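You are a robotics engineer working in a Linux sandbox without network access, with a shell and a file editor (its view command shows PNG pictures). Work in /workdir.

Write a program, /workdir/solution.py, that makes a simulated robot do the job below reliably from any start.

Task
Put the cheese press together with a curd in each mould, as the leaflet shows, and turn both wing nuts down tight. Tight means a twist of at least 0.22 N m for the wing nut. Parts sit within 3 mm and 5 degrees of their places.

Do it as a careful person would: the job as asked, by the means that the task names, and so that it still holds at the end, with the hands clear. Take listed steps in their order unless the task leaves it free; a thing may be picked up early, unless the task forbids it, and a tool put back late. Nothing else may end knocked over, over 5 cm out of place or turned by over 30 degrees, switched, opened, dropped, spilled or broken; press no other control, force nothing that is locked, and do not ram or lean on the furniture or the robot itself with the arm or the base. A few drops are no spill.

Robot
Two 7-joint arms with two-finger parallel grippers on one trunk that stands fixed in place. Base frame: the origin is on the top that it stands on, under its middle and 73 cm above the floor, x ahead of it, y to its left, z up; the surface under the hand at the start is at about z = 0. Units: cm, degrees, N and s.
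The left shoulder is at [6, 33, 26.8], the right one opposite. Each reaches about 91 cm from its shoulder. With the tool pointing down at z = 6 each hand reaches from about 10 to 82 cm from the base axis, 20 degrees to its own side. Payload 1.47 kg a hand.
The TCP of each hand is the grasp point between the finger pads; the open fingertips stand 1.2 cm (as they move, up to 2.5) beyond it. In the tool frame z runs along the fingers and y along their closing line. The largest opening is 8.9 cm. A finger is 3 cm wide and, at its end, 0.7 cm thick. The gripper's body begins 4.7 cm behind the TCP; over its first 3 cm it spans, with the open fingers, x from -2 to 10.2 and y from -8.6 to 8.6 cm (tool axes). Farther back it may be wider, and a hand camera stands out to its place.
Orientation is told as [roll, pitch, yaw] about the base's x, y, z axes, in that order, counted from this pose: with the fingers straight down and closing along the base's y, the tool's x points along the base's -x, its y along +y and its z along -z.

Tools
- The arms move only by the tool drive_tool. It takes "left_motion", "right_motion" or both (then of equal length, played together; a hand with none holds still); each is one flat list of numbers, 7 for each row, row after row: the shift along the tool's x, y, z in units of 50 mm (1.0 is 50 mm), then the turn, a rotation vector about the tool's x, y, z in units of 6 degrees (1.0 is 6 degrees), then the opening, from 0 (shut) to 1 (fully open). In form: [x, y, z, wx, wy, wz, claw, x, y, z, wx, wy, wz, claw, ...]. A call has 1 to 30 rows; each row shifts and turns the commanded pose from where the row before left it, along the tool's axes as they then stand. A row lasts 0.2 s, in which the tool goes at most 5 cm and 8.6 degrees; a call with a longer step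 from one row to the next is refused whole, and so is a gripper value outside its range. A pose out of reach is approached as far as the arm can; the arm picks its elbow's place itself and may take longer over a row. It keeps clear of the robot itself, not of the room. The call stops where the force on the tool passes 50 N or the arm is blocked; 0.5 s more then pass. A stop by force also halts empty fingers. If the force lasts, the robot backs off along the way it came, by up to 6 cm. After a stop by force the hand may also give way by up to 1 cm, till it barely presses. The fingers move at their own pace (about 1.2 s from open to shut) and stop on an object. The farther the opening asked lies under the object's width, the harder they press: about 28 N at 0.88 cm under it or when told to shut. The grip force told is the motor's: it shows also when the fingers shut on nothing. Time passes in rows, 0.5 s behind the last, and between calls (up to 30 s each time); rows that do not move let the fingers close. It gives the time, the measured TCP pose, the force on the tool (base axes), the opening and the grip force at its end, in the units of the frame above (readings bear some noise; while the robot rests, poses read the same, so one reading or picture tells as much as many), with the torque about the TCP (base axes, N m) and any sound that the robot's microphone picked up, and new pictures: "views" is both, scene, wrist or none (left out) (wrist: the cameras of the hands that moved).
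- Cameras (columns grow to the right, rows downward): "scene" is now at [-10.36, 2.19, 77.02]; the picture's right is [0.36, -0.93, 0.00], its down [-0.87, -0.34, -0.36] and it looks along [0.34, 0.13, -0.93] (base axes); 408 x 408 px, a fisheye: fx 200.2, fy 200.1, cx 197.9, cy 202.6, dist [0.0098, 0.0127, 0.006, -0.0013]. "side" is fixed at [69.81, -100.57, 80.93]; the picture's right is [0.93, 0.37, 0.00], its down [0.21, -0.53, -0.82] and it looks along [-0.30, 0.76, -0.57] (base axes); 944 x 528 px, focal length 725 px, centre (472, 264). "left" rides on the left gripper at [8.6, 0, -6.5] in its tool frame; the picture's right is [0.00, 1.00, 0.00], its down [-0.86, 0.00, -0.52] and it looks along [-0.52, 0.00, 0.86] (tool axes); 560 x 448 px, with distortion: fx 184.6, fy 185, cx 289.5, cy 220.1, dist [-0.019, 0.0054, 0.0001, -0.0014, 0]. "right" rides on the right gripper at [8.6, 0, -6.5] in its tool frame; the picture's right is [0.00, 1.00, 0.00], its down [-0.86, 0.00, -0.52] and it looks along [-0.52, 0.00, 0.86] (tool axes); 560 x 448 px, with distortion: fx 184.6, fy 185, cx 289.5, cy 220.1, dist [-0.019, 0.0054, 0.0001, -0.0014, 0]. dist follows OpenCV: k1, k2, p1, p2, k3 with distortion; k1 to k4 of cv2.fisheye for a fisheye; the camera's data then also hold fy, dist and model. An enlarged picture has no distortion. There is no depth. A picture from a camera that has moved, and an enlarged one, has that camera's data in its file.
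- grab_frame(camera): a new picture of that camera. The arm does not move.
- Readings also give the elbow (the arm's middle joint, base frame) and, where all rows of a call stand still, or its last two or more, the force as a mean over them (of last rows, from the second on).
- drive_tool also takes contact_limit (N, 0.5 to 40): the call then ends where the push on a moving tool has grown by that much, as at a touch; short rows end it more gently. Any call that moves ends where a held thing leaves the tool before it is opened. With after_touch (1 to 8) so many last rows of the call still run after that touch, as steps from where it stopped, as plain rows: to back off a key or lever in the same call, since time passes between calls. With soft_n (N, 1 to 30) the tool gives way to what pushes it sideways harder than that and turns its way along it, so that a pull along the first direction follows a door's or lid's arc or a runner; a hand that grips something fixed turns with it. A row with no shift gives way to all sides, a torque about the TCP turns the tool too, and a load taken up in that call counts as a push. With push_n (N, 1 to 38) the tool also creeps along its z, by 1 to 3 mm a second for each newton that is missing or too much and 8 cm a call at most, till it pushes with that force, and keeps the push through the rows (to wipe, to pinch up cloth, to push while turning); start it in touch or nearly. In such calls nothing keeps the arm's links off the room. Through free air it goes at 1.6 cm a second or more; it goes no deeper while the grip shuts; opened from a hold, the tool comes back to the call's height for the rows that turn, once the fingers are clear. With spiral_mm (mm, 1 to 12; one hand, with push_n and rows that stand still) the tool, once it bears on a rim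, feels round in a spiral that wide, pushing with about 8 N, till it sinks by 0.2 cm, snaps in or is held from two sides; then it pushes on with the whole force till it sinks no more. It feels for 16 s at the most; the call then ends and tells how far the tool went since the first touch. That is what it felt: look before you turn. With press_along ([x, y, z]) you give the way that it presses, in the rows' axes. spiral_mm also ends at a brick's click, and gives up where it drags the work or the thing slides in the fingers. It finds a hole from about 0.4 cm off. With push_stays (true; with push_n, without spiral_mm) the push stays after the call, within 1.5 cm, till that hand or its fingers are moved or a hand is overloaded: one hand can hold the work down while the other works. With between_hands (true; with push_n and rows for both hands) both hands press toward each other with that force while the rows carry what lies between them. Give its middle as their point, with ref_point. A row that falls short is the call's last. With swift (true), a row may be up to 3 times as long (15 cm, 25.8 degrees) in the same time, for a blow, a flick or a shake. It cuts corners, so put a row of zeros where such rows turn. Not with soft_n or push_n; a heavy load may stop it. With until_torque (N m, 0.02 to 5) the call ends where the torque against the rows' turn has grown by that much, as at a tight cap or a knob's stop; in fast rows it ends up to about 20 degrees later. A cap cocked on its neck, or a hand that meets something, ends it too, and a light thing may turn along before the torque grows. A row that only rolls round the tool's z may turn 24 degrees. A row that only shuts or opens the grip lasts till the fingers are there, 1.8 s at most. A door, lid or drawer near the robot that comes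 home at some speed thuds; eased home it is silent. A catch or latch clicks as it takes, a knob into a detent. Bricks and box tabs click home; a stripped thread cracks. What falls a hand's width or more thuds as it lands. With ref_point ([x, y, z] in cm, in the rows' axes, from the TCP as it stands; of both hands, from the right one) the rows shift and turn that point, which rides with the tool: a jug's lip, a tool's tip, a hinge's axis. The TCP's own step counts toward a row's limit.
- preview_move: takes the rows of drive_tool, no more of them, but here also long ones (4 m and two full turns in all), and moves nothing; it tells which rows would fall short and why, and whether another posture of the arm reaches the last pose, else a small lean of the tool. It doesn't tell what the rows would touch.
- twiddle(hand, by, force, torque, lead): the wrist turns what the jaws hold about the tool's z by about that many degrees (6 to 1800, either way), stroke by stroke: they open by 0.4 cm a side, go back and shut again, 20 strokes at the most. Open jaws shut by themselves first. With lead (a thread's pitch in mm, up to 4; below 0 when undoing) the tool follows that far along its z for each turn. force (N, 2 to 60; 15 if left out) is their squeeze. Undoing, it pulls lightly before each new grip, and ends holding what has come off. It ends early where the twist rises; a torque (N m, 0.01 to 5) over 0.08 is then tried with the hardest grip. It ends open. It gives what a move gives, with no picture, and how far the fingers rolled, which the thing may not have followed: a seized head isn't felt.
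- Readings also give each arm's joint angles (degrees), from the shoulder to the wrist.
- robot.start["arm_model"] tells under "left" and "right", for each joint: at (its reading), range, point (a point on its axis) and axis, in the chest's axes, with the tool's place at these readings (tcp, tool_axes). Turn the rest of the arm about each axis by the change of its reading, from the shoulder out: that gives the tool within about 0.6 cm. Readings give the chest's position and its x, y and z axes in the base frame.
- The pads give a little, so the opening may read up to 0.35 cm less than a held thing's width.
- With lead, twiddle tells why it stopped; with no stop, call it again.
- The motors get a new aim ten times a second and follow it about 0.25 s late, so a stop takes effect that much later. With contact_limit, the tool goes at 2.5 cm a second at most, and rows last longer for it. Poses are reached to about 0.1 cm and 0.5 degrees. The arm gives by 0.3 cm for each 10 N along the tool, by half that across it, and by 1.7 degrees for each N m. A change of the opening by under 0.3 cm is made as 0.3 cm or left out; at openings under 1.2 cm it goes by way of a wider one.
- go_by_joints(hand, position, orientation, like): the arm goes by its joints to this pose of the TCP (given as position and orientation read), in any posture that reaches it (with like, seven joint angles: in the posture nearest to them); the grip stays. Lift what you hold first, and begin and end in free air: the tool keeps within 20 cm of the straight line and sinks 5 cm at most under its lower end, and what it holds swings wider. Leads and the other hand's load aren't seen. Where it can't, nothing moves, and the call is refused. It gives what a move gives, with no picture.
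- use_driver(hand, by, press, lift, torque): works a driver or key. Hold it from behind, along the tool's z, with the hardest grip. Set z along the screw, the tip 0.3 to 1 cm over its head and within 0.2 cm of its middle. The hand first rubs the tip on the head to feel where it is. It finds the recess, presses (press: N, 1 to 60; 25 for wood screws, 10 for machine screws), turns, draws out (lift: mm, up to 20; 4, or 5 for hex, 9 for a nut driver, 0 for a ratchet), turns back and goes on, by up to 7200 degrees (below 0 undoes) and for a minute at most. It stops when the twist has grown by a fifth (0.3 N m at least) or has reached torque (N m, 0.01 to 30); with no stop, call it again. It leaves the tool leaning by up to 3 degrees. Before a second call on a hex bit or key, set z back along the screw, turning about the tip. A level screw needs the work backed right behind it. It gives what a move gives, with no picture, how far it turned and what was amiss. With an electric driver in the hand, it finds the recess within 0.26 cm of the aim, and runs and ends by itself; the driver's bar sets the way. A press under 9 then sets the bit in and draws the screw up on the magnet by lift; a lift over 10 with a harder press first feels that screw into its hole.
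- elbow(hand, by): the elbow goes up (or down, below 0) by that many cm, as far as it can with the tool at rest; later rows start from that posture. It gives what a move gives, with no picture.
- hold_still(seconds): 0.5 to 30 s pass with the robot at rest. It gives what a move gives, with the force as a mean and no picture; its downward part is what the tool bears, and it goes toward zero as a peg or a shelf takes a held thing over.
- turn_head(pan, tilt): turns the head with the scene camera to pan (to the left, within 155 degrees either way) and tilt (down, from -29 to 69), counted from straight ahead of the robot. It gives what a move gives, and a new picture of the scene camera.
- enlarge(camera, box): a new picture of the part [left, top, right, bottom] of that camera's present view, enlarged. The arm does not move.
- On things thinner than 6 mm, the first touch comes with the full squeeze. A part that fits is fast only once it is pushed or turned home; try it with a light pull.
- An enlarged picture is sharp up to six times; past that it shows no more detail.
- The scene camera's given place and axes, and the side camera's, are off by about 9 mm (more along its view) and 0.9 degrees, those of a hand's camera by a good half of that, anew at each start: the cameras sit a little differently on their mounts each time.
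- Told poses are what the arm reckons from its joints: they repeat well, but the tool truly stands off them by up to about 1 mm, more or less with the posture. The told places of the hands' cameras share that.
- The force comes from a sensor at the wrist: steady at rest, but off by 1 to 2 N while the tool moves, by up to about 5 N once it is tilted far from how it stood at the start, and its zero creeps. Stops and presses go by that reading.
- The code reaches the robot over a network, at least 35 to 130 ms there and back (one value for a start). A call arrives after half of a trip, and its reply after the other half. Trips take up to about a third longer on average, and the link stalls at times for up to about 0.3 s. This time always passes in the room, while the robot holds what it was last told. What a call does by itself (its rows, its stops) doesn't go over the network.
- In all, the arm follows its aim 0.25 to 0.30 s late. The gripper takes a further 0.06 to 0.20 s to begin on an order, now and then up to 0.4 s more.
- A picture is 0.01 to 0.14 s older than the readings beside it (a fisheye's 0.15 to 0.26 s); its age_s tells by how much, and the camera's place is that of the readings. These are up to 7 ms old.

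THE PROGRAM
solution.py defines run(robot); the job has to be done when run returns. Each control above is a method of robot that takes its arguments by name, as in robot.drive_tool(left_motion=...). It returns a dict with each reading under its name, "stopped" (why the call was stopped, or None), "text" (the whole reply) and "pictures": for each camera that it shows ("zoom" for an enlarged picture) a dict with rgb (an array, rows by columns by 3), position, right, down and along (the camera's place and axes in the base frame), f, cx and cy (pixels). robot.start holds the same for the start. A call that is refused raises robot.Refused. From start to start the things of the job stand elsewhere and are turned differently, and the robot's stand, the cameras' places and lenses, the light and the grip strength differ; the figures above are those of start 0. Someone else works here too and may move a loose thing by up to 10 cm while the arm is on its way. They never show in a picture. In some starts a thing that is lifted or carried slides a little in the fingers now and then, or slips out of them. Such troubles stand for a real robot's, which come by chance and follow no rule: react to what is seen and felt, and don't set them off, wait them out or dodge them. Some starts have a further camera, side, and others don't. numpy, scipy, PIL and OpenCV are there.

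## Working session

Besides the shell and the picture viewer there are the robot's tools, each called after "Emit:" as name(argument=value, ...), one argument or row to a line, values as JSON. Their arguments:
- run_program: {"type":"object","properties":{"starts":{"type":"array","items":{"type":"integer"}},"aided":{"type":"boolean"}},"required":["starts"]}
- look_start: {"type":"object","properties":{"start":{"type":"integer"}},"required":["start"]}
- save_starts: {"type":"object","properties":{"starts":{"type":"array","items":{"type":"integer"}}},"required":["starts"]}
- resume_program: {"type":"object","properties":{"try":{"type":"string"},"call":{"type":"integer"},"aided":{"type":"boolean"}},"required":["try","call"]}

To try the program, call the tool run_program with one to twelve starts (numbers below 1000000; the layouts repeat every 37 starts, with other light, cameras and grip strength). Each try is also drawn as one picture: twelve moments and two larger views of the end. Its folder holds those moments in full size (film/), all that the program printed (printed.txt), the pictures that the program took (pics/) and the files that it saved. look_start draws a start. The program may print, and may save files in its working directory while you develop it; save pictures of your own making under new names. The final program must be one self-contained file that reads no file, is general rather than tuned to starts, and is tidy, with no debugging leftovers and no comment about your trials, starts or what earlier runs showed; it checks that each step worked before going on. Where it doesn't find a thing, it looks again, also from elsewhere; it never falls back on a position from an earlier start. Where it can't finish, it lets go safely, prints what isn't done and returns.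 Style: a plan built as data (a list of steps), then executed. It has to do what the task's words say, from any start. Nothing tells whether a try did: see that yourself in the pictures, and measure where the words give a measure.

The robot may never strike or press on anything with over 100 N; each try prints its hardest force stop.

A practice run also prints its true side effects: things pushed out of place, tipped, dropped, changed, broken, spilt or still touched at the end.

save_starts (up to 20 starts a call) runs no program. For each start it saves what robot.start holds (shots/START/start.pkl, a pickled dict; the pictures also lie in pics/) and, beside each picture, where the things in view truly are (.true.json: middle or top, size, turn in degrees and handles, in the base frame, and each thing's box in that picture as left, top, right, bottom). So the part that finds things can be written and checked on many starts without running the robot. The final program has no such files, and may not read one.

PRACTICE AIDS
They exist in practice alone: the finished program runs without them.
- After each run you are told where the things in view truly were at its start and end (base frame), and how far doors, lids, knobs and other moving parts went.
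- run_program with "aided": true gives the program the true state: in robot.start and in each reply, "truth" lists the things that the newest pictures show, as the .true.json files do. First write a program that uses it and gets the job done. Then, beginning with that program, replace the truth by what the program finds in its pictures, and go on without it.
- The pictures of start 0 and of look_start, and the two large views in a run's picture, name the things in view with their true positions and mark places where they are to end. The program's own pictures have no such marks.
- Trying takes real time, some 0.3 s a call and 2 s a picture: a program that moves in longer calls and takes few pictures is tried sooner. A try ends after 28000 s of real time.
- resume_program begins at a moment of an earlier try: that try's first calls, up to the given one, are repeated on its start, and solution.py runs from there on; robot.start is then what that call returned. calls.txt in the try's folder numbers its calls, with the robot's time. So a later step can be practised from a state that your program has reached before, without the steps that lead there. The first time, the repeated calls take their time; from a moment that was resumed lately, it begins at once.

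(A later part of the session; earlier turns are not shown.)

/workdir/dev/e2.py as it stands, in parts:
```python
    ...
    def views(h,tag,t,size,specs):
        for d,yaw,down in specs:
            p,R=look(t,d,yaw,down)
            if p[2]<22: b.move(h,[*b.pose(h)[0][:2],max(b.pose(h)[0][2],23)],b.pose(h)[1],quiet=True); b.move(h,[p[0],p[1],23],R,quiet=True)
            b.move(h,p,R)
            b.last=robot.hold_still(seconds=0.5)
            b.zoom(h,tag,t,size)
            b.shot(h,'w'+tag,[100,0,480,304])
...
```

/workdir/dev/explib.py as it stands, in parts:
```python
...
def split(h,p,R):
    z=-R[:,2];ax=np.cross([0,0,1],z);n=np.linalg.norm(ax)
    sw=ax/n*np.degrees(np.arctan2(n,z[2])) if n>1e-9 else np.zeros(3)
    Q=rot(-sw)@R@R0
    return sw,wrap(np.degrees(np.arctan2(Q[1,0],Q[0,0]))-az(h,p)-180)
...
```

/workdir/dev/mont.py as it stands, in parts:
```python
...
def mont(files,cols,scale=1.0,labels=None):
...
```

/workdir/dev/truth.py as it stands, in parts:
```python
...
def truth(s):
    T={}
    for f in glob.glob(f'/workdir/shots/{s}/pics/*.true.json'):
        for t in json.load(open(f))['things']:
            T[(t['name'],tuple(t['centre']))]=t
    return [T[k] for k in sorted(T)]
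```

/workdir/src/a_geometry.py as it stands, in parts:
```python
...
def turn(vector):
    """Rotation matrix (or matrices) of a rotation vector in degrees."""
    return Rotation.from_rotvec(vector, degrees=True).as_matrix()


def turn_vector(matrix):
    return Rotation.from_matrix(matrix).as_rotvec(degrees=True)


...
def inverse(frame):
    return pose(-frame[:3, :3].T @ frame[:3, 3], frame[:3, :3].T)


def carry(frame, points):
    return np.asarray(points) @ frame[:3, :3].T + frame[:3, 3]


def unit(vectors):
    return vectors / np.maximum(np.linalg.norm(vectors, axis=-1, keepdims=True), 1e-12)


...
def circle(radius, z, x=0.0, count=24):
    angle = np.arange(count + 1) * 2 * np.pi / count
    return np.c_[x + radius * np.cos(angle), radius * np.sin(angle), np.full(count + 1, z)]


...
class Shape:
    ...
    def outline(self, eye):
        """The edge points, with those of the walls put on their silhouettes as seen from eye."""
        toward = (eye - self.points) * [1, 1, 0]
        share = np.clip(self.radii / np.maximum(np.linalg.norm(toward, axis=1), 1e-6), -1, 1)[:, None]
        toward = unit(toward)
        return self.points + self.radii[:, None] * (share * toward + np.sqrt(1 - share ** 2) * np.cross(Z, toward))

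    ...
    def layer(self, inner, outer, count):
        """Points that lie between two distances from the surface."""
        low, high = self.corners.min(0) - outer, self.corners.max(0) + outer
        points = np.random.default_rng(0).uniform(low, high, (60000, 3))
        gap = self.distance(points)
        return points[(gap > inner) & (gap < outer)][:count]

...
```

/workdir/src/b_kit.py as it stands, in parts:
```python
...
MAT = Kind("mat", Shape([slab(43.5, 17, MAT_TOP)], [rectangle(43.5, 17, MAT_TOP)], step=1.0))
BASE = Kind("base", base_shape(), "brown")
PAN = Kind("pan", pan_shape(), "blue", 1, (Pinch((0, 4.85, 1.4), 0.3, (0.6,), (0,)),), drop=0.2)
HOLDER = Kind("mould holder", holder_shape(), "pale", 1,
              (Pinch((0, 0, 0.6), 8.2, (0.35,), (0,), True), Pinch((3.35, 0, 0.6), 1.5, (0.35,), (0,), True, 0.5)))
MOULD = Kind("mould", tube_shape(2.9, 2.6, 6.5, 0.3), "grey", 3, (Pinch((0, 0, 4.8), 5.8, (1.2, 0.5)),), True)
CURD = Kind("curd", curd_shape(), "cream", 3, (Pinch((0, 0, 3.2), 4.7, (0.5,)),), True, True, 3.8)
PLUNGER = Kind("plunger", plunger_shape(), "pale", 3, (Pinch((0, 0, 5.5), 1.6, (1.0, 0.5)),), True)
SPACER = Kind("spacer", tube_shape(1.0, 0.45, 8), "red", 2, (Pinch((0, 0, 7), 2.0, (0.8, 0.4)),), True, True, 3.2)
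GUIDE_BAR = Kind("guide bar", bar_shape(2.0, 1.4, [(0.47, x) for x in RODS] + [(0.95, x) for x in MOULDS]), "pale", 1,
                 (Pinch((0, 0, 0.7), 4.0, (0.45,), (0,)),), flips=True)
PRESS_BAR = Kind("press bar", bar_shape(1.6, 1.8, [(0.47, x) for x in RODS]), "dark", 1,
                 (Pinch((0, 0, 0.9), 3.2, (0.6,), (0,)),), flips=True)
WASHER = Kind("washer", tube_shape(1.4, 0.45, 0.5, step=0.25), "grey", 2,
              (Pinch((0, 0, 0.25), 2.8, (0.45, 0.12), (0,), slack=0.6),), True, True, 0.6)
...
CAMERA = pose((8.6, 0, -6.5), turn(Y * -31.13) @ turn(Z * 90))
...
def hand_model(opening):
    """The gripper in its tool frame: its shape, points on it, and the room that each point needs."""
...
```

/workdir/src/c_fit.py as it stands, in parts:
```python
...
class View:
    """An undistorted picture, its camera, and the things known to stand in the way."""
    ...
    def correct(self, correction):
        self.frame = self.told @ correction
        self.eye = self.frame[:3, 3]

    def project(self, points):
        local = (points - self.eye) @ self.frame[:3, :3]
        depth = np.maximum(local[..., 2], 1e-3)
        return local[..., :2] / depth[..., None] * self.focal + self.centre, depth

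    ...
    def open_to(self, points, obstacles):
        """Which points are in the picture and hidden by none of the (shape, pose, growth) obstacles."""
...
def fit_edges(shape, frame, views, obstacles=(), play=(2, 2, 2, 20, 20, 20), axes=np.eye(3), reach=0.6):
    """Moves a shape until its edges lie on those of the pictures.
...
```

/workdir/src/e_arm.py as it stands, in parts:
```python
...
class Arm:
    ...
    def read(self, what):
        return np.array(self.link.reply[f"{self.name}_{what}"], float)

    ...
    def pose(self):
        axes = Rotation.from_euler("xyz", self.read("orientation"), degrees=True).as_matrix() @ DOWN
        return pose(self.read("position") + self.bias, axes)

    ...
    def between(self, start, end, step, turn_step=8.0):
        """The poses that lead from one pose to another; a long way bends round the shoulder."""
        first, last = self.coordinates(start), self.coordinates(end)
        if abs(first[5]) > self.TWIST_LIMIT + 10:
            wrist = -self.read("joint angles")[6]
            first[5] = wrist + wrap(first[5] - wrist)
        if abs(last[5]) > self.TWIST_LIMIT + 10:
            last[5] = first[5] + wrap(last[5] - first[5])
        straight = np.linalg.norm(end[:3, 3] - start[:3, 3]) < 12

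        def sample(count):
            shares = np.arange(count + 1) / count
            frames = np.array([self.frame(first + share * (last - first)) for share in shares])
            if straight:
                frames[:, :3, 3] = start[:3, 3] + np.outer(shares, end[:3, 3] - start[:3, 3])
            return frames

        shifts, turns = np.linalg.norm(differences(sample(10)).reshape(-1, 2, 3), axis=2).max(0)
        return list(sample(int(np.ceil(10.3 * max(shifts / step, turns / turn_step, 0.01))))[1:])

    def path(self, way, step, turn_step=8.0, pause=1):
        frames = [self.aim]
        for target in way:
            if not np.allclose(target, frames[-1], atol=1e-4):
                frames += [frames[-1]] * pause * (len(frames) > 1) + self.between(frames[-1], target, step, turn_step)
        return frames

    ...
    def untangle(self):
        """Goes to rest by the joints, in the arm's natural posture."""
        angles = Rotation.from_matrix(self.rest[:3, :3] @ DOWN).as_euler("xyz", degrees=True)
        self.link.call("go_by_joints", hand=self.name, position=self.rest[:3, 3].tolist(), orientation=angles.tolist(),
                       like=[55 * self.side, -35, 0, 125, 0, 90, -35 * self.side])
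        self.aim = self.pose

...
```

Emit:
run_program(
  starts=[0,8,15,16,27,29,30,31],
  aided=false,
)

```text
start 0: the program crashed; ended at 3 s after 1 calls; force stops 0; side effects: none; picture: runs/009_start0/film.png
truly, at the start (base frame, cm): blue whey pan middle [26.0, 34.5, 2.0], turned -90.0 degrees; mould holder middle [38.8, 34.5, 2.7], turned -90.0 degrees; cheese mould middle [15.6, -9.0, 3.3], turned 92.0 degrees; curd round middle [31.7, -17.9, 3.1], turned 167.0 degrees; wooden plunger middle [39.7, -20.2, 4.6], turned -93.0 degrees; cheese mould middle [24.3, -23.2, 4.3], turned -91.0 degrees; curd round middle [33.2, -26.5, 3.1], turned -90.0 degrees; wooden plunger middle [41.5, -26.5, 4.6], turned -90.0 degrees; cheese mould middle [20.6, -35.1, 4.3], turned -96.0 degrees; curd round middle [33.2, -35.0, 3.1], turned -90.0 degrees; wooden plunger middle [53.9, -33.9, 4.1], turned 77.0 degrees; pale guide bar middle [23.5, 4.0, 1.7], turned -90.0 degrees; dark press bar middle [48.6, -3.7, 1.9], turned 82.0 degrees; red spacer middle [50.4, 33.4, 5.0], turned -134.0 degrees; thick washer middle [48.0, 43.0, 2.1], turned -90.0 degrees; red spacer middle [48.0, 25.5, 5.0], turned -90.0 degrees
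truly, at the end (base frame, cm): blue whey pan middle [26.0, 34.5, 2.0], turned -90.0 degrees; mould holder middle [38.8, 34.5, 2.7], turned -90.0 degrees; cheese mould middle [15.6, -9.0, 3.3], turned 92.0 degrees; curd round middle [31.7, -17.9, 3.1], turned 167.0 degrees; wooden plunger middle [39.7, -20.2, 4.6], turned -93.0 degrees; cheese mould middle [24.3, -23.2, 4.3], turned -91.0 degrees; curd round middle [33.2, -26.5, 3.1], turned -90.0 degrees; wooden plunger middle [41.5, -26.5, 4.6], turned -90.0 degrees; cheese mould middle [20.6, -35.1, 4.3], turned -96.0 degrees; curd round middle [33.2, -35.0, 3.1], turned -90.0 degrees; wooden plunger middle [53.9, -33.9, 4.1], turned 77.0 degrees; pale guide bar middle [23.5, 4.0, 1.7], turned -90.0 degrees; dark press bar middle [48.6, -3.7, 1.9], turned 82.0 degrees; red spacer middle [50.4, 33.4, 5.0], turned -134.0 degrees; thick washer middle [48.0, 43.0, 2.1], turned -90.0 degrees; red spacer middle [48.0, 25.5, 5.0], turned -90.0 degrees
Traceback (most recent call last):
  File "solution.py", line 609, in run
    a.move(pose(Z*max(0,32-a.aim[2,3]))@a.aim,a.rest)
    ~~~~~~^^^^^^^^^^^^^^^^^^^^^^^^^^^^^^^^^^^^^^^^^^^
  File "solution.py", line 544, in move
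    return self.follow(self.path(way, step), **options)
           ~~~~~~~~~~~^^^^^^^^^^^^^^^^^^^^^^^^^^^^^^^^^
  File "solution.py", line 540, in follow
    raise Trouble(f"the {self.name} hand did not get there: {stopped or 'it fell short'}")
<run_path>.Trouble: the left hand did not get there: it fell short

start 8: the program ran to its end; ended at 98 s after 64 calls; force stops 0; side effects: none; picture: runs/009_start8/film.png
truly, at the start (base frame, cm): blue whey pan middle [26.0, 34.5, 2.0], turned -90.0 degrees; mould holder middle [38.8, 34.5, 2.7], turned -90.0 degrees; cheese mould middle [15.7, -6.6, 3.3], turned 76.0 degrees; curd round middle [33.2, -18.0, 3.1], turned -90.0 degrees; wooden plunger middle [41.5, -18.0, 4.6], turned -90.0 degrees; cheese mould middle [20.8, -27.1, 4.3], turned -98.0 degrees; curd round middle [32.7, -25.1, 3.1], turned -135.0 degrees; wooden plunger middle [41.5, -26.5, 4.6], turned -90.0 degrees; cheese mould middle [18.1, -35.0, 3.9], turned -88.0 degrees; curd round middle [27.9, -36.5, 3.1], turned 113.0 degrees; wooden plunger middle [44.6, -40.6, 4.2], turned -10.0 degrees; pale guide bar middle [23.5, 4.0, 1.7], turned -90.0 degrees; dark press bar middle [47.5, 4.0, 1.9], turned -90.0 degrees; red spacer middle [47.7, 51.8, 0.9], turned 14.0 degrees; thick washer middle [48.0, 43.0, 2.1], turned -90.0 degrees; red spacer middle [48.0, 25.5, 5.0], turned -90.0 degrees
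truly, at the end (base frame, cm): blue whey pan middle [26.0, 34.5, 2.0], turned -90.0 degrees; mould holder middle [38.8, 34.5, 2.7], turned -90.0 degrees; cheese mould middle [15.7, -6.6, 3.3], turned 76.0 degrees; curd round middle [33.2, -18.0, 3.1], turned -90.0 degrees; wooden plunger middle [41.5, -18.0, 4.6], turned -90.0 degrees; cheese mould middle [20.8, -27.1, 4.3], turned -98.0 degrees; curd round middle [32.7, -25.1, 3.1], turned -135.0 degrees; wooden plunger middle [41.5, -26.5, 4.6], turned -90.0 degrees; cheese mould middle [18.1, -35.0, 3.9], turned -88.0 degrees; curd round middle [27.9, -36.5, 3.1], turned 113.0 degrees; wooden plunger middle [44.6, -40.6, 4.2], turned -10.0 degrees; pale guide bar middle [23.5, 4.0, 1.7], turned -90.0 degrees; dark press bar middle [47.5, 4.0, 1.9], turned -90.0 degrees; red spacer middle [47.7, 51.8, 0.9], turned 14.0 degrees; thick washer middle [48.0, 43.0, 2.1], turned -90.0 degrees; red spacer middle [48.0, 25.5, 5.0], turned -90.0 degrees

start 15: the program crashed; ended at 4 s after 1 calls; force stops 0; side effects: none; picture: runs/009_start15/film.png
truly, at the start (base frame, cm): blue whey pan middle [21.0, 39.5, 2.0], turned -90.0 degrees; mould holder middle [33.8, 39.5, 2.7], turned -90.0 degrees; cheese mould middle [16.6, -13.0, 4.3], turned 154.0 degrees; curd round middle [28.2, -13.0, 3.1], turned -90.0 degrees; wooden plunger middle [36.5, -13.0, 4.6], turned -90.0 degrees; cheese mould middle [9.7, -22.6, 3.3], turned 146.0 degrees; curd round middle [29.1, -23.1, 3.1], turned 139.0 degrees; wooden plunger middle [36.5, -21.5, 4.6], turned -90.0 degrees; cheese mould middle [20.6, -27.5, 4.3], turned -21.0 degrees; curd round middle [46.2, -19.6, 3.1], turned 45.0 degrees; wooden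 plunger middle [36.5, -30.0, 4.6], turned -90.0 degrees; pale guide bar middle [12.6, 9.3, 1.4], turned -75.0 degrees; dark press bar middle [42.5, 9.0, 1.9], turned -90.0 degrees; red spacer middle [41.4, 37.0, 5.0], turned -90.0 degrees; thick washer middle [43.0, 48.0, 2.1], turned -90.0 degrees; red spacer middle [44.0, 29.0, 5.0], turned 17.0 degrees
truly, at the end (base frame, cm): blue whey pan middle [21.0, 39.5, 2.0], turned -90.0 degrees; mould holder middle [33.8, 39.5, 2.7], turned -90.0 degrees; cheese mould middle [16.6, -13.0, 4.2], turned 154.0 degrees; curd round middle [28.2, -13.0, 3.1], turned -90.0 degrees; wooden plunger middle [36.5, -13.0, 4.6], turned -90.0 degrees; cheese mould middle [9.7, -22.6, 3.3], turned 146.0 degrees; curd round middle [29.1, -23.1, 3.1], turned 139.0 degrees; wooden plunger middle [36.5, -21.5, 4.6], turned -90.0 degrees; cheese mould middle [20.6, -27.5, 4.2], turned -21.0 degrees; curd round middle [46.2, -19.6, 3.1], turned 45.0 degrees; wooden plunger middle [36.5, -30.0, 4.6], turned -90.0 degrees; pale guide bar middle [12.6, 9.3, 1.4], turned -75.0 degrees; dark press bar middle [42.5, 9.0, 1.9], turned -90.0 degrees; red spacer middle [41.4, 37.0, 5.0], turned -90.0 degrees; thick washer middle [43.0, 48.0, 2.0], turned -90.0 degrees; red spacer middle [44.0, 29.0, 5.0], turned 17.0 degrees
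Traceback (most recent call last):
  File "solution.py", line 609, in run
    a.move(pose(Z*max(0,32-a.aim[2,3]))@a.aim,a.rest)
    ~~~~~~^^^^^^^^^^^^^^^^^^^^^^^^^^^^^^^^^^^^^^^^^^^
  File "solution.py", line 544, in move
    return self.follow(self.path(way, step), **options)
           ~~~~~~~~~~~^^^^^^^^^^^^^^^^^^^^^^^^^^^^^^^^^
  File "solution.py", line 540, in follow
    raise Trouble(f"the {self.name} hand did not get there: {stopped or 'it fell short'}")
<run_path>.Trouble: the left hand did not get there: stopped in row 16 (left hand): the arm was blocked (upper arm on something outside); the commanded pose is now the measured one

start 16: the program crashed; ended at 3 s after 1 calls; force stops 0; side effects: none; picture: runs/009_start16/film.png
truly, at the start (base frame, cm): blue whey pan middle [21.0, 34.5, 2.0], turned -90.0 degrees; mould holder middle [33.8, 34.5, 2.7], turned -90.0 degrees; cheese mould middle [11.8, -18.8, 3.7], turned 168.0 degrees; curd round middle [28.2, -18.0, 3.1], turned -90.0 degrees; wooden plunger middle [35.2, -18.5, 4.6], turned -56.0 degrees; cheese mould middle [19.9, -28.1, 4.3], turned 72.0 degrees; curd round middle [28.2, -26.5, 3.1], turned -90.0 degrees; wooden plunger middle [36.5, -26.5, 4.6], turned -90.0 degrees; cheese mould middle [19.3, -40.5, 3.9], turned 175.0 degrees; curd round middle [27.2, -37.5, 3.1], turned 28.0 degrees; wooden plunger middle [48.7, -35.5, 4.2], turned 161.0 degrees; pale guide bar middle [18.5, 4.0, 1.7], turned -90.0 degrees; dark press bar middle [42.5, 4.0, 1.9], turned -90.0 degrees; red spacer middle [44.7, 33.0, 5.0], turned 173.0 degrees; thick washer middle [43.0, 43.0, 2.1], turned -90.0 degrees; red spacer middle [44.7, 23.2, 5.0], turned 88.0 degrees
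truly, at the end (base frame, cm): blue whey pan middle [21.0, 34.5, 2.0], turned -90.0 degrees; mould holder middle [33.8, 34.5, 2.7], turned -90.0 degrees; cheese mould middle [11.8, -18.8, 3.7], turned 168.0 degrees; curd round middle [28.2, -18.0, 3.1], turned -90.0 degrees; wooden plunger middle [35.2, -18.5, 4.6], turned -56.0 degrees; cheese mould middle [19.9, -28.1, 4.3], turned 72.0 degrees; curd round middle [28.2, -26.5, 3.1], turned -90.0 degrees; wooden plunger middle [36.5, -26.5, 4.6], turned -90.0 degrees; cheese mould middle [19.3, -40.5, 3.9], turned 175.0 degrees; curd round middle [27.2, -37.5, 3.1], turned 28.0 degrees; wooden plunger middle [48.7, -35.5, 4.2], turned 161.0 degrees; pale guide bar middle [18.5, 4.0, 1.7], turned -90.0 degrees; dark press bar middle [42.5, 4.0, 1.9], turned -90.0 degrees; red spacer middle [44.7, 33.0, 5.0], turned 173.0 degrees; thick washer middle [43.0, 43.0, 2.1], turned -90.0 degrees; red spacer middle [44.7, 23.2, 5.0], turned 88.0 degrees
Traceback (most recent call last):
  File "solution.py", line 609, in run
    a.move(pose(Z*max(0,32-a.aim[2,3]))@a.aim,a.rest)
    ~~~~~~^^^^^^^^^^^^^^^^^^^^^^^^^^^^^^^^^^^^^^^^^^^
  File "solution.py", line 544, in move
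    return self.follow(self.path(way, step), **options)
           ~~~~~~~~~~~^^^^^^^^^^^^^^^^^^^^^^^^^^^^^^^^^
  File "solution.py", line 540, in follow
    raise Trouble(f"the {self.name} hand did not get there: {stopped or 'it fell short'}")
<run_path>.Trouble: the left hand did not get there: it fell short

start 27: the program ran to its end; ended at 91 s after 64 calls; force stops 0; side effects: none; picture: runs/009_start27/film.png
truly, at the start (base frame, cm): blue whey pan middle [26.0, 4.5, 2.0], turned -90.0 degrees; mould holder middle [38.8, 4.5, 2.7], turned -90.0 degrees; cheese mould middle [15.0, -43.6, 3.3], turned 118.0 degrees; curd round middle [33.2, -48.0, 3.1], turned -90.0 degrees; wooden plunger middle [41.5, -48.0, 4.6], turned -90.0 degrees; cheese mould middle [13.8, -58.5, 3.3], turned -124.0 degrees; curd round middle [31.4, -55.7, 3.1], turned -49.0 degrees; wooden plunger middle [41.5, -56.5, 4.6], turned -90.0 degrees; cheese mould middle [24.5, -65.0, 4.3], turned -90.0 degrees; curd round middle [33.2, -65.0, 3.1], turned -90.0 degrees; wooden plunger middle [50.7, -70.6, 4.2], turned 149.0 degrees; pale guide bar middle [24.0, -27.3, 1.7], turned -93.0 degrees; dark press bar middle [47.5, -26.0, 1.9], turned -90.0 degrees; red spacer middle [50.0, -0.3, 5.0], turned -67.0 degrees; thick washer middle [48.0, 13.0, 2.1], turned -90.0 degrees; red spacer middle [49.5, -6.8, 5.0], turned 171.0 degrees
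truly, at the end (base frame, cm): blue whey pan middle [26.0, 4.5, 2.0], turned -90.0 degrees; mould holder middle [38.8, 4.5, 2.7], turned -90.0 degrees; cheese mould middle [15.0, -43.6, 3.3], turned 118.0 degrees; curd round middle [33.2, -48.0, 3.1], turned -90.0 degrees; wooden plunger middle [41.5, -48.0, 4.6], turned -90.0 degrees; cheese mould middle [13.8, -58.5, 3.3], turned -124.0 degrees; curd round middle [31.4, -55.7, 3.1], turned -49.0 degrees; wooden plunger middle [41.5, -56.5, 4.6], turned -90.0 degrees; cheese mould middle [24.5, -65.0, 4.3], turned -90.0 degrees; curd round middle [33.2, -65.0, 3.1], turned -90.0 degrees; wooden plunger middle [50.7, -70.6, 4.2], turned 149.0 degrees; pale guide bar middle [24.0, -27.3, 1.7], turned -93.0 degrees; dark press bar middle [47.5, -26.0, 1.9], turned -90.0 degrees; red spacer middle [50.0, -0.3, 5.0], turned -67.0 degrees; thick washer middle [48.0, 13.0, 2.1], turned -90.0 degrees; red spacer middle [49.5, -6.8, 5.0], turned 171.0 degrees

start 29: the program ran to its end; ended at 98 s after 65 calls; force stops 0; side effects: none; picture: runs/009_start29/film.png
truly, at the start (base frame, cm): blue whey pan middle [26.0, 34.5, 2.0], turned -90.0 degrees; mould holder middle [38.8, 34.5, 2.7], turned -90.0 degrees; cheese mould middle [24.5, -18.0, 4.3], turned -90.0 degrees; curd round middle [25.6, -29.6, 3.1], turned 20.0 degrees; wooden plunger middle [41.5, -18.0, 4.6], turned -90.0 degrees; cheese mould middle [16.5, -23.5, 3.3], turned -173.0 degrees; curd round middle [34.0, -26.0, 3.1], turned 120.0 degrees; wooden plunger middle [41.5, -26.5, 4.6], turned -90.0 degrees; cheese mould middle [31.1, -38.5, 4.3], turned 81.0 degrees; curd round middle [53.3, -37.5, 2.7], turned 3.0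 degrees; wooden plunger middle [41.3, -38.5, 4.6], turned -153.0 degrees; pale guide bar middle [14.2, 5.6, 1.3], turned -69.0 degrees; dark press bar middle [47.5, 4.0, 1.9], turned -90.0 degrees; red spacer middle [50.0, 30.5, 5.0], turned 122.0 degrees; thick washer middle [48.0, 43.0, 2.1], turned -90.0 degrees; red spacer middle [45.6, 22.7, 5.0], turned -178.0 degrees
truly, at the end (base frame, cm): blue whey pan middle [26.0, 34.5, 2.0], turned -90.0 degrees; mould holder middle [38.8, 34.5, 2.7], turned -90.0 degrees; cheese mould middle [24.5, -18.0, 4.3], turned -90.0 degrees; curd round middle [25.6, -29.6, 3.1], turned 20.0 degrees; wooden plunger middle [41.5, -18.0, 4.6], turned -90.0 degrees; cheese mould middle [16.5, -23.5, 3.3], turned -173.0 degrees; curd round middle [34.0, -26.0, 3.1], turned 120.0 degrees; wooden plunger middle [41.5, -26.5, 4.6], turned -90.0 degrees; cheese mould middle [31.1, -38.5, 4.3], turned 81.0 degrees; curd round middle [53.3, -37.5, 2.7], turned 3.0 degrees; wooden plunger middle [41.3, -38.5, 4.6], turned -153.0 degrees; pale guide bar middle [14.2, 5.6, 1.3], turned -69.0 degrees; dark press bar middle [47.5, 4.0, 1.9], turned -90.0 degrees; red spacer middle [50.0, 30.5, 5.0], turned 122.0 degrees; thick washer middle [48.0, 43.0, 2.1], turned -90.0 degrees; red spacer middle [45.6, 22.7, 5.0], turned -178.0 degrees

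start 30: the program ran to its end; ended at 102 s after 65 calls; force stops 0; side effects: none; picture: runs/009_start30/film.png
truly, at the start (base frame, cm): blue whey pan middle [26.0, 24.5, 2.0], turned -90.0 degrees; mould holder middle [38.8, 24.5, 2.7], turned -90.0 degrees; cheese mould middle [21.9, -24.3, 4.3], turned 23.0 degrees; curd round middle [33.2, -28.0, 3.1], turned -90.0 degrees; wooden plunger middle [41.5, -28.0, 4.6], turned -90.0 degrees; cheese mould middle [21.6, -36.8, 4.3], turned -18.0 degrees; curd round middle [33.2, -36.5, 3.1], turned -90.0 degrees; wooden plunger middle [42.4, -38.9, 4.6], turned -178.0 degrees; cheese mould middle [24.5, -45.0, 4.3], turned -90.0 degrees; curd round middle [37.3, -46.8, 3.1], turned 152.0 degrees; wooden plunger middle [54.0, -47.8, 4.1], turned 114.0 degrees; pale guide bar middle [15.6, 3.2, 0.7], turned 95.0 degrees; dark press bar middle [47.5, -6.0, 1.9], turned -90.0 degrees; red spacer middle [47.9, 42.1, 1.1], turned -171.0 degrees; thick washer middle [48.0, 33.0, 2.1], turned -90.0 degrees; red spacer middle [49.4, 15.5, 5.0], turned -126.0 degrees
truly, at the end (base frame, cm): blue whey pan middle [26.0, 24.5, 2.0], turned -90.0 degrees; mould holder middle [38.8, 24.5, 2.7], turned -90.0 degrees; cheese mould middle [21.9, -24.3, 4.3], turned 23.0 degrees; curd round middle [33.2, -28.0, 3.1], turned -90.0 degrees; wooden plunger middle [41.5, -28.0, 4.6], turned -90.0 degrees; cheese mould middle [21.6, -36.8, 4.3], turned -18.0 degrees; curd round middle [33.2, -36.5, 3.1], turned -90.0 degrees; wooden plunger middle [42.4, -38.9, 4.6], turned -178.0 degrees; cheese mould middle [24.5, -45.0, 4.3], turned -90.0 degrees; curd round middle [37.3, -46.8, 3.1], turned 152.0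 degrees; wooden plunger middle [54.0, -47.8, 4.1], turned 114.0 degrees; pale guide bar middle [15.6, 3.2, 0.7], turned 95.0 degrees; dark press bar middle [47.5, -6.0, 1.9], turned -90.0 degrees; red spacer middle [47.9, 42.1, 1.1], turned -171.0 degrees; thick washer middle [48.0, 33.0, 2.1], turned -90.0 degrees; red spacer middle [49.4, 15.5, 5.0], turned -126.0 degrees

start 31: the program ran to its end; ended at 91 s after 64 calls; force stops 0; side effects: none; picture: runs/009_start31/film.png
truly, at the start (base frame, cm): blue whey pan middle [26.0, 14.5, 2.0], turned -90.0 degrees; mould holder middle [38.8, 14.5, 2.7], turned -90.0 degrees; cheese mould middle [21.4, -36.9, 4.3], turned -46.0 degrees; curd round middle [33.2, -38.0, 3.1], turned -90.0 degrees; wooden plunger middle [41.5, -38.0, 4.6], turned -90.0 degrees; cheese mould middle [14.9, -46.8, 3.3], turned 142.0 degrees; curd round middle [35.4, -45.9, 3.1], turned -169.0 degrees; wooden plunger middle [42.7, -45.2, 4.6], turned 158.0 degrees; cheese mould middle [22.0, -56.2, 4.3], turned 78.0 degrees; curd round middle [33.2, -55.0, 3.1], turned -90.0 degrees; wooden plunger middle [53.6, -46.8, 4.2], turned 108.0 degrees; pale guide bar middle [14.3, -12.4, 0.7], turned 98.0 degrees; dark press bar middle [47.5, -16.0, 1.9], turned -90.0 degrees; red spacer middle [48.0, 11.0, 5.0], turned -90.0 degrees; thick washer middle [48.0, 23.0, 2.1], turned -90.0 degrees; red spacer middle [48.0, 5.5, 5.0], turned -90.0 degrees
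truly, at the end (base frame, cm): blue whey pan middle [26.0, 14.5, 2.0], turned -90.0 degrees; mould holder middle [38.8, 14.5, 2.7], turned -90.0 degrees; cheese mould middle [21.4, -36.9, 4.3], turned -46.0 degrees; curd round middle [33.2, -38.0, 3.1], turned -90.0 degrees; wooden plunger middle [41.5, -38.0, 4.6], turned -90.0 degrees; cheese mould middle [14.9, -46.8, 3.3], turned 142.0 degrees; curd round middle [35.4, -45.9, 3.1], turned -169.0 degrees; wooden plunger middle [42.7, -45.2, 4.6], turned 158.0 degrees; cheese mould middle [22.0, -56.2, 4.3], turned 78.0 degrees; curd round middle [33.2, -55.0, 3.1], turned -90.0 degrees; wooden plunger middle [53.6, -46.8, 4.2], turned 108.0 degrees; pale guide bar middle [14.3, -12.4, 0.7], turned 98.0 degrees; dark press bar middle [47.5, -16.0, 1.9], turned -90.0 degrees; red spacer middle [48.0, 11.0, 5.0], turned -90.0 degrees; thick washer middle [48.0, 23.0, 2.1], turned -90.0 degrees; red spacer middle [48.0, 5.5, 5.0], turned -90.0 degrees
```

```bash
cd /workdir; for s in 0 27; do cut -c1-130 runs/009_start$s/out.txt; done; tail -qn1 runs/009_start*/out.txt; grep -c "no view" runs/009_start*/out.txt
```

```text
mat ((36.5, -21.25), (33.0, 78.5), 0.0)
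left 29 -140 55 [21.  8. 33.] False 0.2 [61.5, -45.5, 8.0, 140.8, -11.6, 76.9, -112.2] 20.4
left 29 -70 65 [31.  0. 35.] False 0.05 [42.7, -8.1, 12.4, 105.1, -5.7, 87.8, -56.1] 23.2
left 29 0 55 [45. -1. 33.] False 0.15 [38.6, 28.8, 4.7, 59.6, -1.9, 110.6, 1.0] 26.0
left 29 70 65 [42. 12. 35.] False 0.21 [30.9, -8.1, -4.2, 105.2, 6.9, 87.8, 54.8] 28.7
left 29 140 55 [32. 21. 33.] False 0.34 [15.6, -44.6, -4.3, 140.3, 14.8, 77.9, 108.1] 31.5
left 0 140 55 [37. -8. 33.] False 0.11 [30.1, -2.2, 15.4, 106.7, 18.0, 65.8, 117.1] 33.9
left 0 50 85 [ 31. -20.  36.] False 0.2 [47.0, 20.1, 28.4, 73.9, -19.1, 83.2, 62.6] 37.4
left 0 -50 85 [ 36. -18.  36.] False 0.31 [24.5, 22.2, 42.3, 74.9, -6.5, 80.7, -48.3] 40.8
left 0 -140 65 [ 27. -18.  35.] False 0.21 [23.4, 15.4, 55.8, 86.5, -20.3, 80.0, -122.1] 44.0
right -29 -140 55 [ 30. -37.  33.] False 0.46 [1.9, -53.1, 4.1, 144.0, -15.1, 84.6, -103.9] 59.0
right -29 -70 65 [ 41. -45.  35.] False 0.11 [-17.5, -16.5, 2.6, 113.3, -6.4, 88.5, -53.4] 61.8
right -29 0 55 [ 46. -57.  33.] False 0.13 [-26.4, 16.4, -5.9, 77.7, 1.2, 104.9, -1.2] 64.8
right -29 70 65 [ 33. -58.  35.] False 0.28 [-33.0, -17.1, -12.6, 113.4, 3.8, 88.1, 55.8] 67.6
right -29 140 55 [ 21. -52.  33.] False 0.27 [-57.6, -53.8, -7.9, 144.3, 11.6, 83.1, 107.5] 70.4
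right 0 140 55 [ 28. -34.  33.] False 0.18 [-31.6, -57.1, 4.8, 144.5, 22.9, 92.9, 89.5] 72.6
right 0 50 65 [ 42. -25.  35.] False 0.49 [-7.7, -16.1, 14.1, 112.0, 8.8, 91.1, 32.3] 75.9
right 0 -50 55 [39. -8. 33.] False 0.47 [13.3, 0.5, 30.1, 98.3, -9.5, 97.8, -29.3] 79.5
right 0 -140 65 [ 27. -19.  35.] False 0.39 [31.7, -49.9, 6.0, 137.8, -2.5, 86.4, -127.0] 82.7
85.26282358169556 90.6
85.26282358169556 90.6
88.64321422576904 98.0
91.2869246006012 102.0
84.15646028518677 90.7
91.96818995475769 98.4
runs/009_start0/out.txt:0
runs/009_start15/out.txt:0
runs/009_start16/out.txt:0
runs/009_start27/out.txt:0
runs/009_start29/out.txt:0
runs/009_start30/out.txt:0
runs/009_start31/out.txt:0
runs/009_start8/out.txt:0
```

```bash
cd /workdir; sed -i 's/wrist = -self.read("joint angles")\[6\]/wrist = self.side * self.read("joint angles")[6]/; s/like=\[55 \* self.side, -35, 0, 125, 0, 90, -35 \* self.side\]/like=[-55, -35, 0, 125, 0, 90, 35]/' src/e_arm.py
cat > dev/data.py <<'E'
import json,glob,cv2,numpy as np,re
def load(run):
    out=[]
    for f in sorted(glob.glob(f'/workdir/runs/{run}/pics/*_zoom.json')):
        p=json.load(open(f));p['rgb']=cv2.imread(f[:-4]+'png')[...,::-1].copy()
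        for k in('position','right','down','along'):p[k]=np.array(p[k])
        out.append(p)
    return out
E
python3 - <<'E'
import sys;sys.path.insert(0,'dev')
from data import *;from mont import mont
P=load('009_start8');cv2.imwrite('tmp/a.png',mont([p['rgb'][...,::-1] for p in P],5,.65));print([p['f'] for p in P])
E
```

```text
[347.9, 348.9, 352.1, 333.2, 327.0, 339.3, 354.5, 360.4, 317.9, 376.4, 390.6, 358.1, 356.3, 349.3, 355.6, 368.3, 392.1, 301.6, 372.9, 395.0]
```

View /workdir/tmp/a.png

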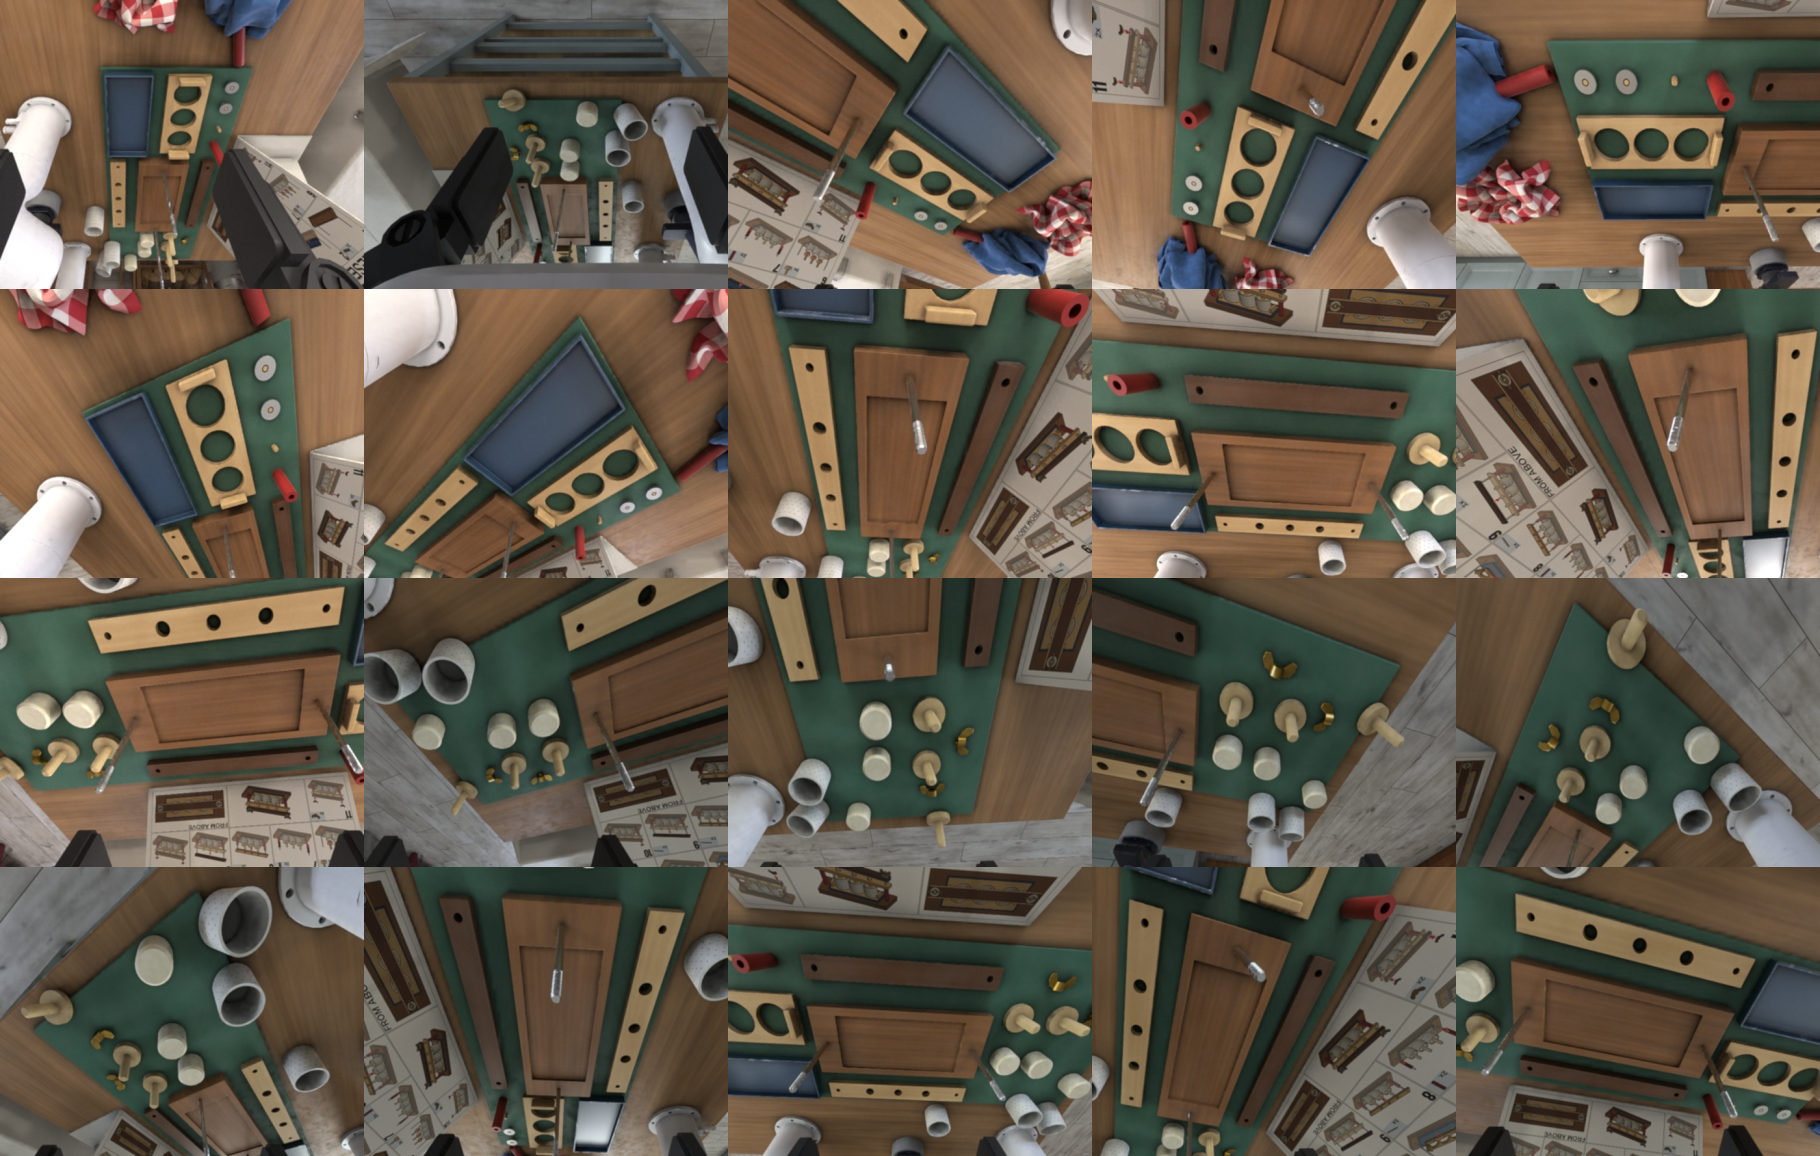

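```bash
cd /workdir; cat >> src/c_fit.py <<'E'


def calibrate(views):
    """How a hand's camera truly sits on its mount, from the features that its pictures share."""
    sift, matcher = cv2.SIFT_create(900, contrastThreshold=0.008, enable_precise_upscale=True), cv2.BFMatcher()
    features = []
    for view in views:
        keys, descriptors = sift.detectAndCompute(cv2.cvtColor(view.rgb, cv2.COLOR_RGB2GRAY), None)
        rays = np.c_[(np.array([key.pt for key in keys]) - view.centre) / view.focal, np.ones(len(keys))]
        above_hand = rays[:, 1] < 0.16
        features.append((unit(rays[above_hand]), descriptors[above_hand]))
    pairs = [(i, j, features[i][0][best.queryIdx], features[j][0][best.trainIdx])
             for i, j in itertools.combinations(range(len(views)), 2)
             for best, second in matcher.knnMatch(features[i][1], features[j][1], k=2)
             if best.distance < 0.75 * second.distance]
    if len(pairs) < 40:
        return np.eye(4)
    first, second, first_rays, second_rays = map(np.array, zip(*pairs))
    told = np.array([view.told for view in views])

    def misses(values, kept, spread):
        frames = told @ pose(values[:3], turn(values[3:]))
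        baseline = frames[second, :3, 3] - frames[first, :3, 3]
        ray_a = np.einsum("nij,nj->ni", frames[first, :3, :3], first_rays)
        ray_b = np.einsum("nij,nj->ni", frames[second, :3, :3], second_rays)
        plane_a, plane_b = np.cross(baseline, ray_a), np.cross(baseline, ray_b)
        pixels = (plane_a * ray_b).sum(1) / np.sqrt((plane_a ** 2 + plane_b ** 2).sum(1)) * views[0].focal
        return np.r_[pixels[kept] / spread, values / 0.6]

    values, everything = np.zeros(6), np.ones(len(pairs), bool)
    for limit in (10, 4, 2, 1.2):
        kept = np.abs(misses(values, everything, 1)[:-6]) < limit
        values = least_squares(misses, values, args=(kept, limit / 4), loss="cauchy").x
    return pose(values[:3], turn(values[3:]))
E
cat > dev/off.py <<'E'
import sys,time,pickle,os;sys.path.insert(0,'/workdir/dev')
from data import *;from mont import mont;from truth import truth
for f in sorted(glob.glob('/workdir/src/[a-d]_*.py')): exec(compile(open(f).read(),f,'exec'))
np.set_printoptions(precision=2,suppress=True,linewidth=170)
KIND={'pan':PAN,'holder':HOLDER,'mould':MOULD,'round':CURD,'plunger':PLUNGER,'spacer':SPACER,'washer':WASHER}
def kind_of(n): return GUIDE_BAR if 'guide' in n else PRESS_BAR if 'press' in n else KIND[n.split()[-1]]
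def mk(p,c=np.eye(4),op=8.9):
    v=View(p,c);v.tool=v.told@inverse(CAMERA);v.hand=[(hand_model(op)[0],v.tool,.12)];return v
def survey(run,show=False):
    P=load(run);log=json.load(open(f'/workdir/runs/{run}/log.json'));V=[]
    for h in('left','right'):
        vs=[mk(p) for p,l in zip(P,log) if l==[h,'s']];t=time.time();c=calibrate(vs)
        if show: print(run,h,c[:3,3],turn_vector(c[:3,:3]),round(time.time()-t,1))
        for v in vs: v.correct(c);v.arm=h
        V+=vs
    return V
def overlay(view,items,scale=1):
    im=cv2.resize(view.rgb[...,::-1].copy(),None,fx=scale,fy=scale,interpolation=cv2.INTER_CUBIC)
    for sh,fr in items:
        P=carry(fr,sh.outline(carry(inverse(fr),view.eye)));ok=view.open_to(P,[(sh,fr,-.03)])
        for u in view.project(P[ok])[0]: cv2.circle(im,tuple(np.round(((u+.5)*scale-.5)*16).astype(int)),12,(255,0,255),-1,cv2.LINE_AA,4)
    return im
E
cat > dev/col.py <<'E'
exec(open('/workdir/dev/off.py').read())
D=[]
for s in(8,27,29,30,31):
    V=survey(f'009_start{s}',True);T=truth(s);items=[]
    w=[t for t in T if 'washer' in t['name']][0]['centre'];off=np.array([w[0]-48,w[1]-43,0])
    items=[(BASE,pose(off+[35.5,4,1],turn(Z*90)))]
    for t in T:
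        if t['tilt']>2: continue
        k=kind_of(t['name']);items.append((k,pose([*t['centre'][:2],t['foot_top_z'][0]],turn(Z*t['yaw']))))
    ob=[(k.shape,f,0.1) for k,f in items]
    for k,f in items:
        o=''
        for h in('left','right'):
            r=fit_edges(k.shape,f,[v for v in V if v.arm==h],[x for x in ob if x[1] is not f])
            if r.count>100:o+=f' {h} {r.pose[:3,3]-f[:3,3]} {r.support:.2f}'
        if s in(8,30):print(k.name,o)
    matf=pose(off+[36,3.5,0],turn(Z*90));r=fit_edges(MAT.shape,matf,V,ob,reach=2);print('mat',r.pose[:3,3]-off,r.support)
    for v in V:
        rgb=cv2.GaussianBlur(v.rgb,(0,0),.8).astype(float)
        g=rgb[(rgb[...,1]>1.18*rgb[...,0]+2)&(rgb[...,1]>1.02*rgb[...,2])];ref=np.median(g,0)
        def samp(name,P,ob):
            P=P[v.open_to(P,ob)]
            if len(P):
                px=v.project(P)[0].round().astype(int);D.append((s,v.arm,name,rgb[px[:,1],px[:,0]],ref))
        for k,f in items:
            P=carry(f,k.shape.layer(-.08,0,3000)[:300]) if not hasattr(k.shape,'_s') else carry(f,k.shape._s)
            k.shape._s=carry(inverse(f),P)
            samp(k.name,P,[(a,b,-.12 if b is f else c) for a,b,c in ob])
        G=np.random.uniform([20,-38,1],[51,45,1],(300,3))+off;samp('mat',G,[(a,b,.3) for a,b,c in ob])
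        G=np.random.uniform([12,-10,0],[18,50,0],(100,3))+off;samp('table',G,[(a,b,.3) for a,b,c in ob])
pickle.dump(D,open('tmp/col.pkl','wb'))
E
python3 dev/col.py
```

```text
009_start8 left [ 0.11 -0.46  0.87] [-0.34  0.14 -0.15] 0.8
009_start8 right [ 0.33  0.44 -0.43] [ 0.46 -0.12  0.34] 0.8
base  left [-0.13 -0.06  0.05] 0.85 right [-0.12  0.12  0.14] 0.83
pan  left [-0.12 -0.05 -0.07] 0.72 right [-0.09  0.1   0.02] 0.65
mould  left [-0.11 -0.04  0.19] 0.78 right [-0.14  0.15  0.28] 0.70
mould  left [-0.08 -0.07  0.12] 0.84 right [-0.18  0.12  0.15] 0.74
curd  right [-0.18  0.09  0.06] 0.81
curd  left [-0.11 -0.08  0.07] 0.86 right [-0.15  0.1   0.09] 0.78
curd  left [-0.1  -0.11  0.06] 0.82 right [-0.14  0.12  0.12] 0.74
press bar  left [-0.12 -0.05 -0.05] 0.85 right [-0.08  0.1   0.01] 0.86
mould holder  left [-0.15 -0.04  0.09] 0.82 right [-0.08  0.07  0.3 ] 0.80
guide bar  left [-0.16 -0.09  0.01] 0.72 right [-0.15  0.11  0.15] 0.74
spacer  left [-0.13  0.   -0.06] 0.81 right [-0.05  0.09  0.06] 0.82
washer  left [-0.13 -0.01 -0.04] 0.81 right [-0.07  0.09  0.16] 0.73
plunger  left [-0.07 -0.14  0.01] 0.88 right [-0.15  0.1   0.08] 0.80
plunger  left [-0.11 -0.08  0.05] 0.80 right [-0.15  0.1   0.1 ] 0.76
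mat [36.87  3.49 -0.22] 0.5304043889045715
009_start27 left [-0.36  0.19 -0.77] [ 0.05 -0.48  0.6 ] 0.7
009_start27 right [-0.47  0.18  0.16] [-0.79  0.07  0.45] 0.8
mat [36.85  3.52 -0.53] 0.5257335305213928
009_start29 left [0.33 0.21 1.13] [-0.48 -0.26  0.38] 0.6
009_start29 right [ 0.11  0.68 -0.45] [ 0.11 -0.36 -0.21] 0.6
mat [37.    3.78 -0.41] 0.541307270526886
009_start30 left [-0.07  0.09  0.29] [-0.61 -0.4  -0.04] 0.6
009_start30 right [ 0.1  -0.01  0.51] [-0.09  0.1  -0.42] 0.6
base  left [0.01 0.03 0.32] 0.86 right [ 0.12 -0.17 -0.18] 0.85
pan  left [0.05 0.08 0.12] 0.79 right [ 0.17 -0.03 -0.41] 0.70
mould  left [-0.07 -0.    0.4 ] 0.82 right [ 0.11 -0.19 -0.14] 0.74
mould  left [-0.01  0.04  0.4 ] 0.77 right [ 0.11 -0.14 -0.12] 0.77
mould  left [-0.04  0.04  0.42] 0.83 right [ 0.09 -0.21 -0.12] 0.77
curd  left [-0.05  0.01  0.35] 0.89 right [ 0.11 -0.2  -0.17] 0.83
curd  left [-0.02  0.02  0.35] 0.84 right [ 0.12 -0.19 -0.17] 0.82
curd  right [ 0.09 -0.21 -0.17] 0.83
press bar  left [-0.01  0.    0.23] 0.88 right [ 0.12 -0.2  -0.28] 0.87
mould holder  left [0.05 0.02 0.29] 0.86 right [ 0.16 -0.16 -0.23] 0.82
guide bar  left [-0.05  0.04  0.22] 0.76 right [ 0.13 -0.17 -0.22] 0.82
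spacer  left [0.01 0.02 0.19] 0.91 right [ 0.11 -0.13 -0.34] 0.85
washer  left [ 0.07 -0.01  0.16] 0.82 right [ 0.42  0.16 -0.69] 0.64
plunger  left [-0.03  0.    0.32] 0.86 right [ 0.1  -0.2  -0.17] 0.81
plunger  left [-0.04 -0.01  0.35] 0.89 right [ 0.1  -0.21 -0.14] 0.82
mat [36.17  3.78 -0.32] 0.27820003032684326
009_start31 left [-0.44  0.24  0.31] [ 0.63 -0.28  0.07] 0.7
009_start31 right [ 0.34  0.11 -0.93] [0.45 0.   0.01] 0.7
mat [36.89  3.99 -0.27] 0.48694461584091187
```

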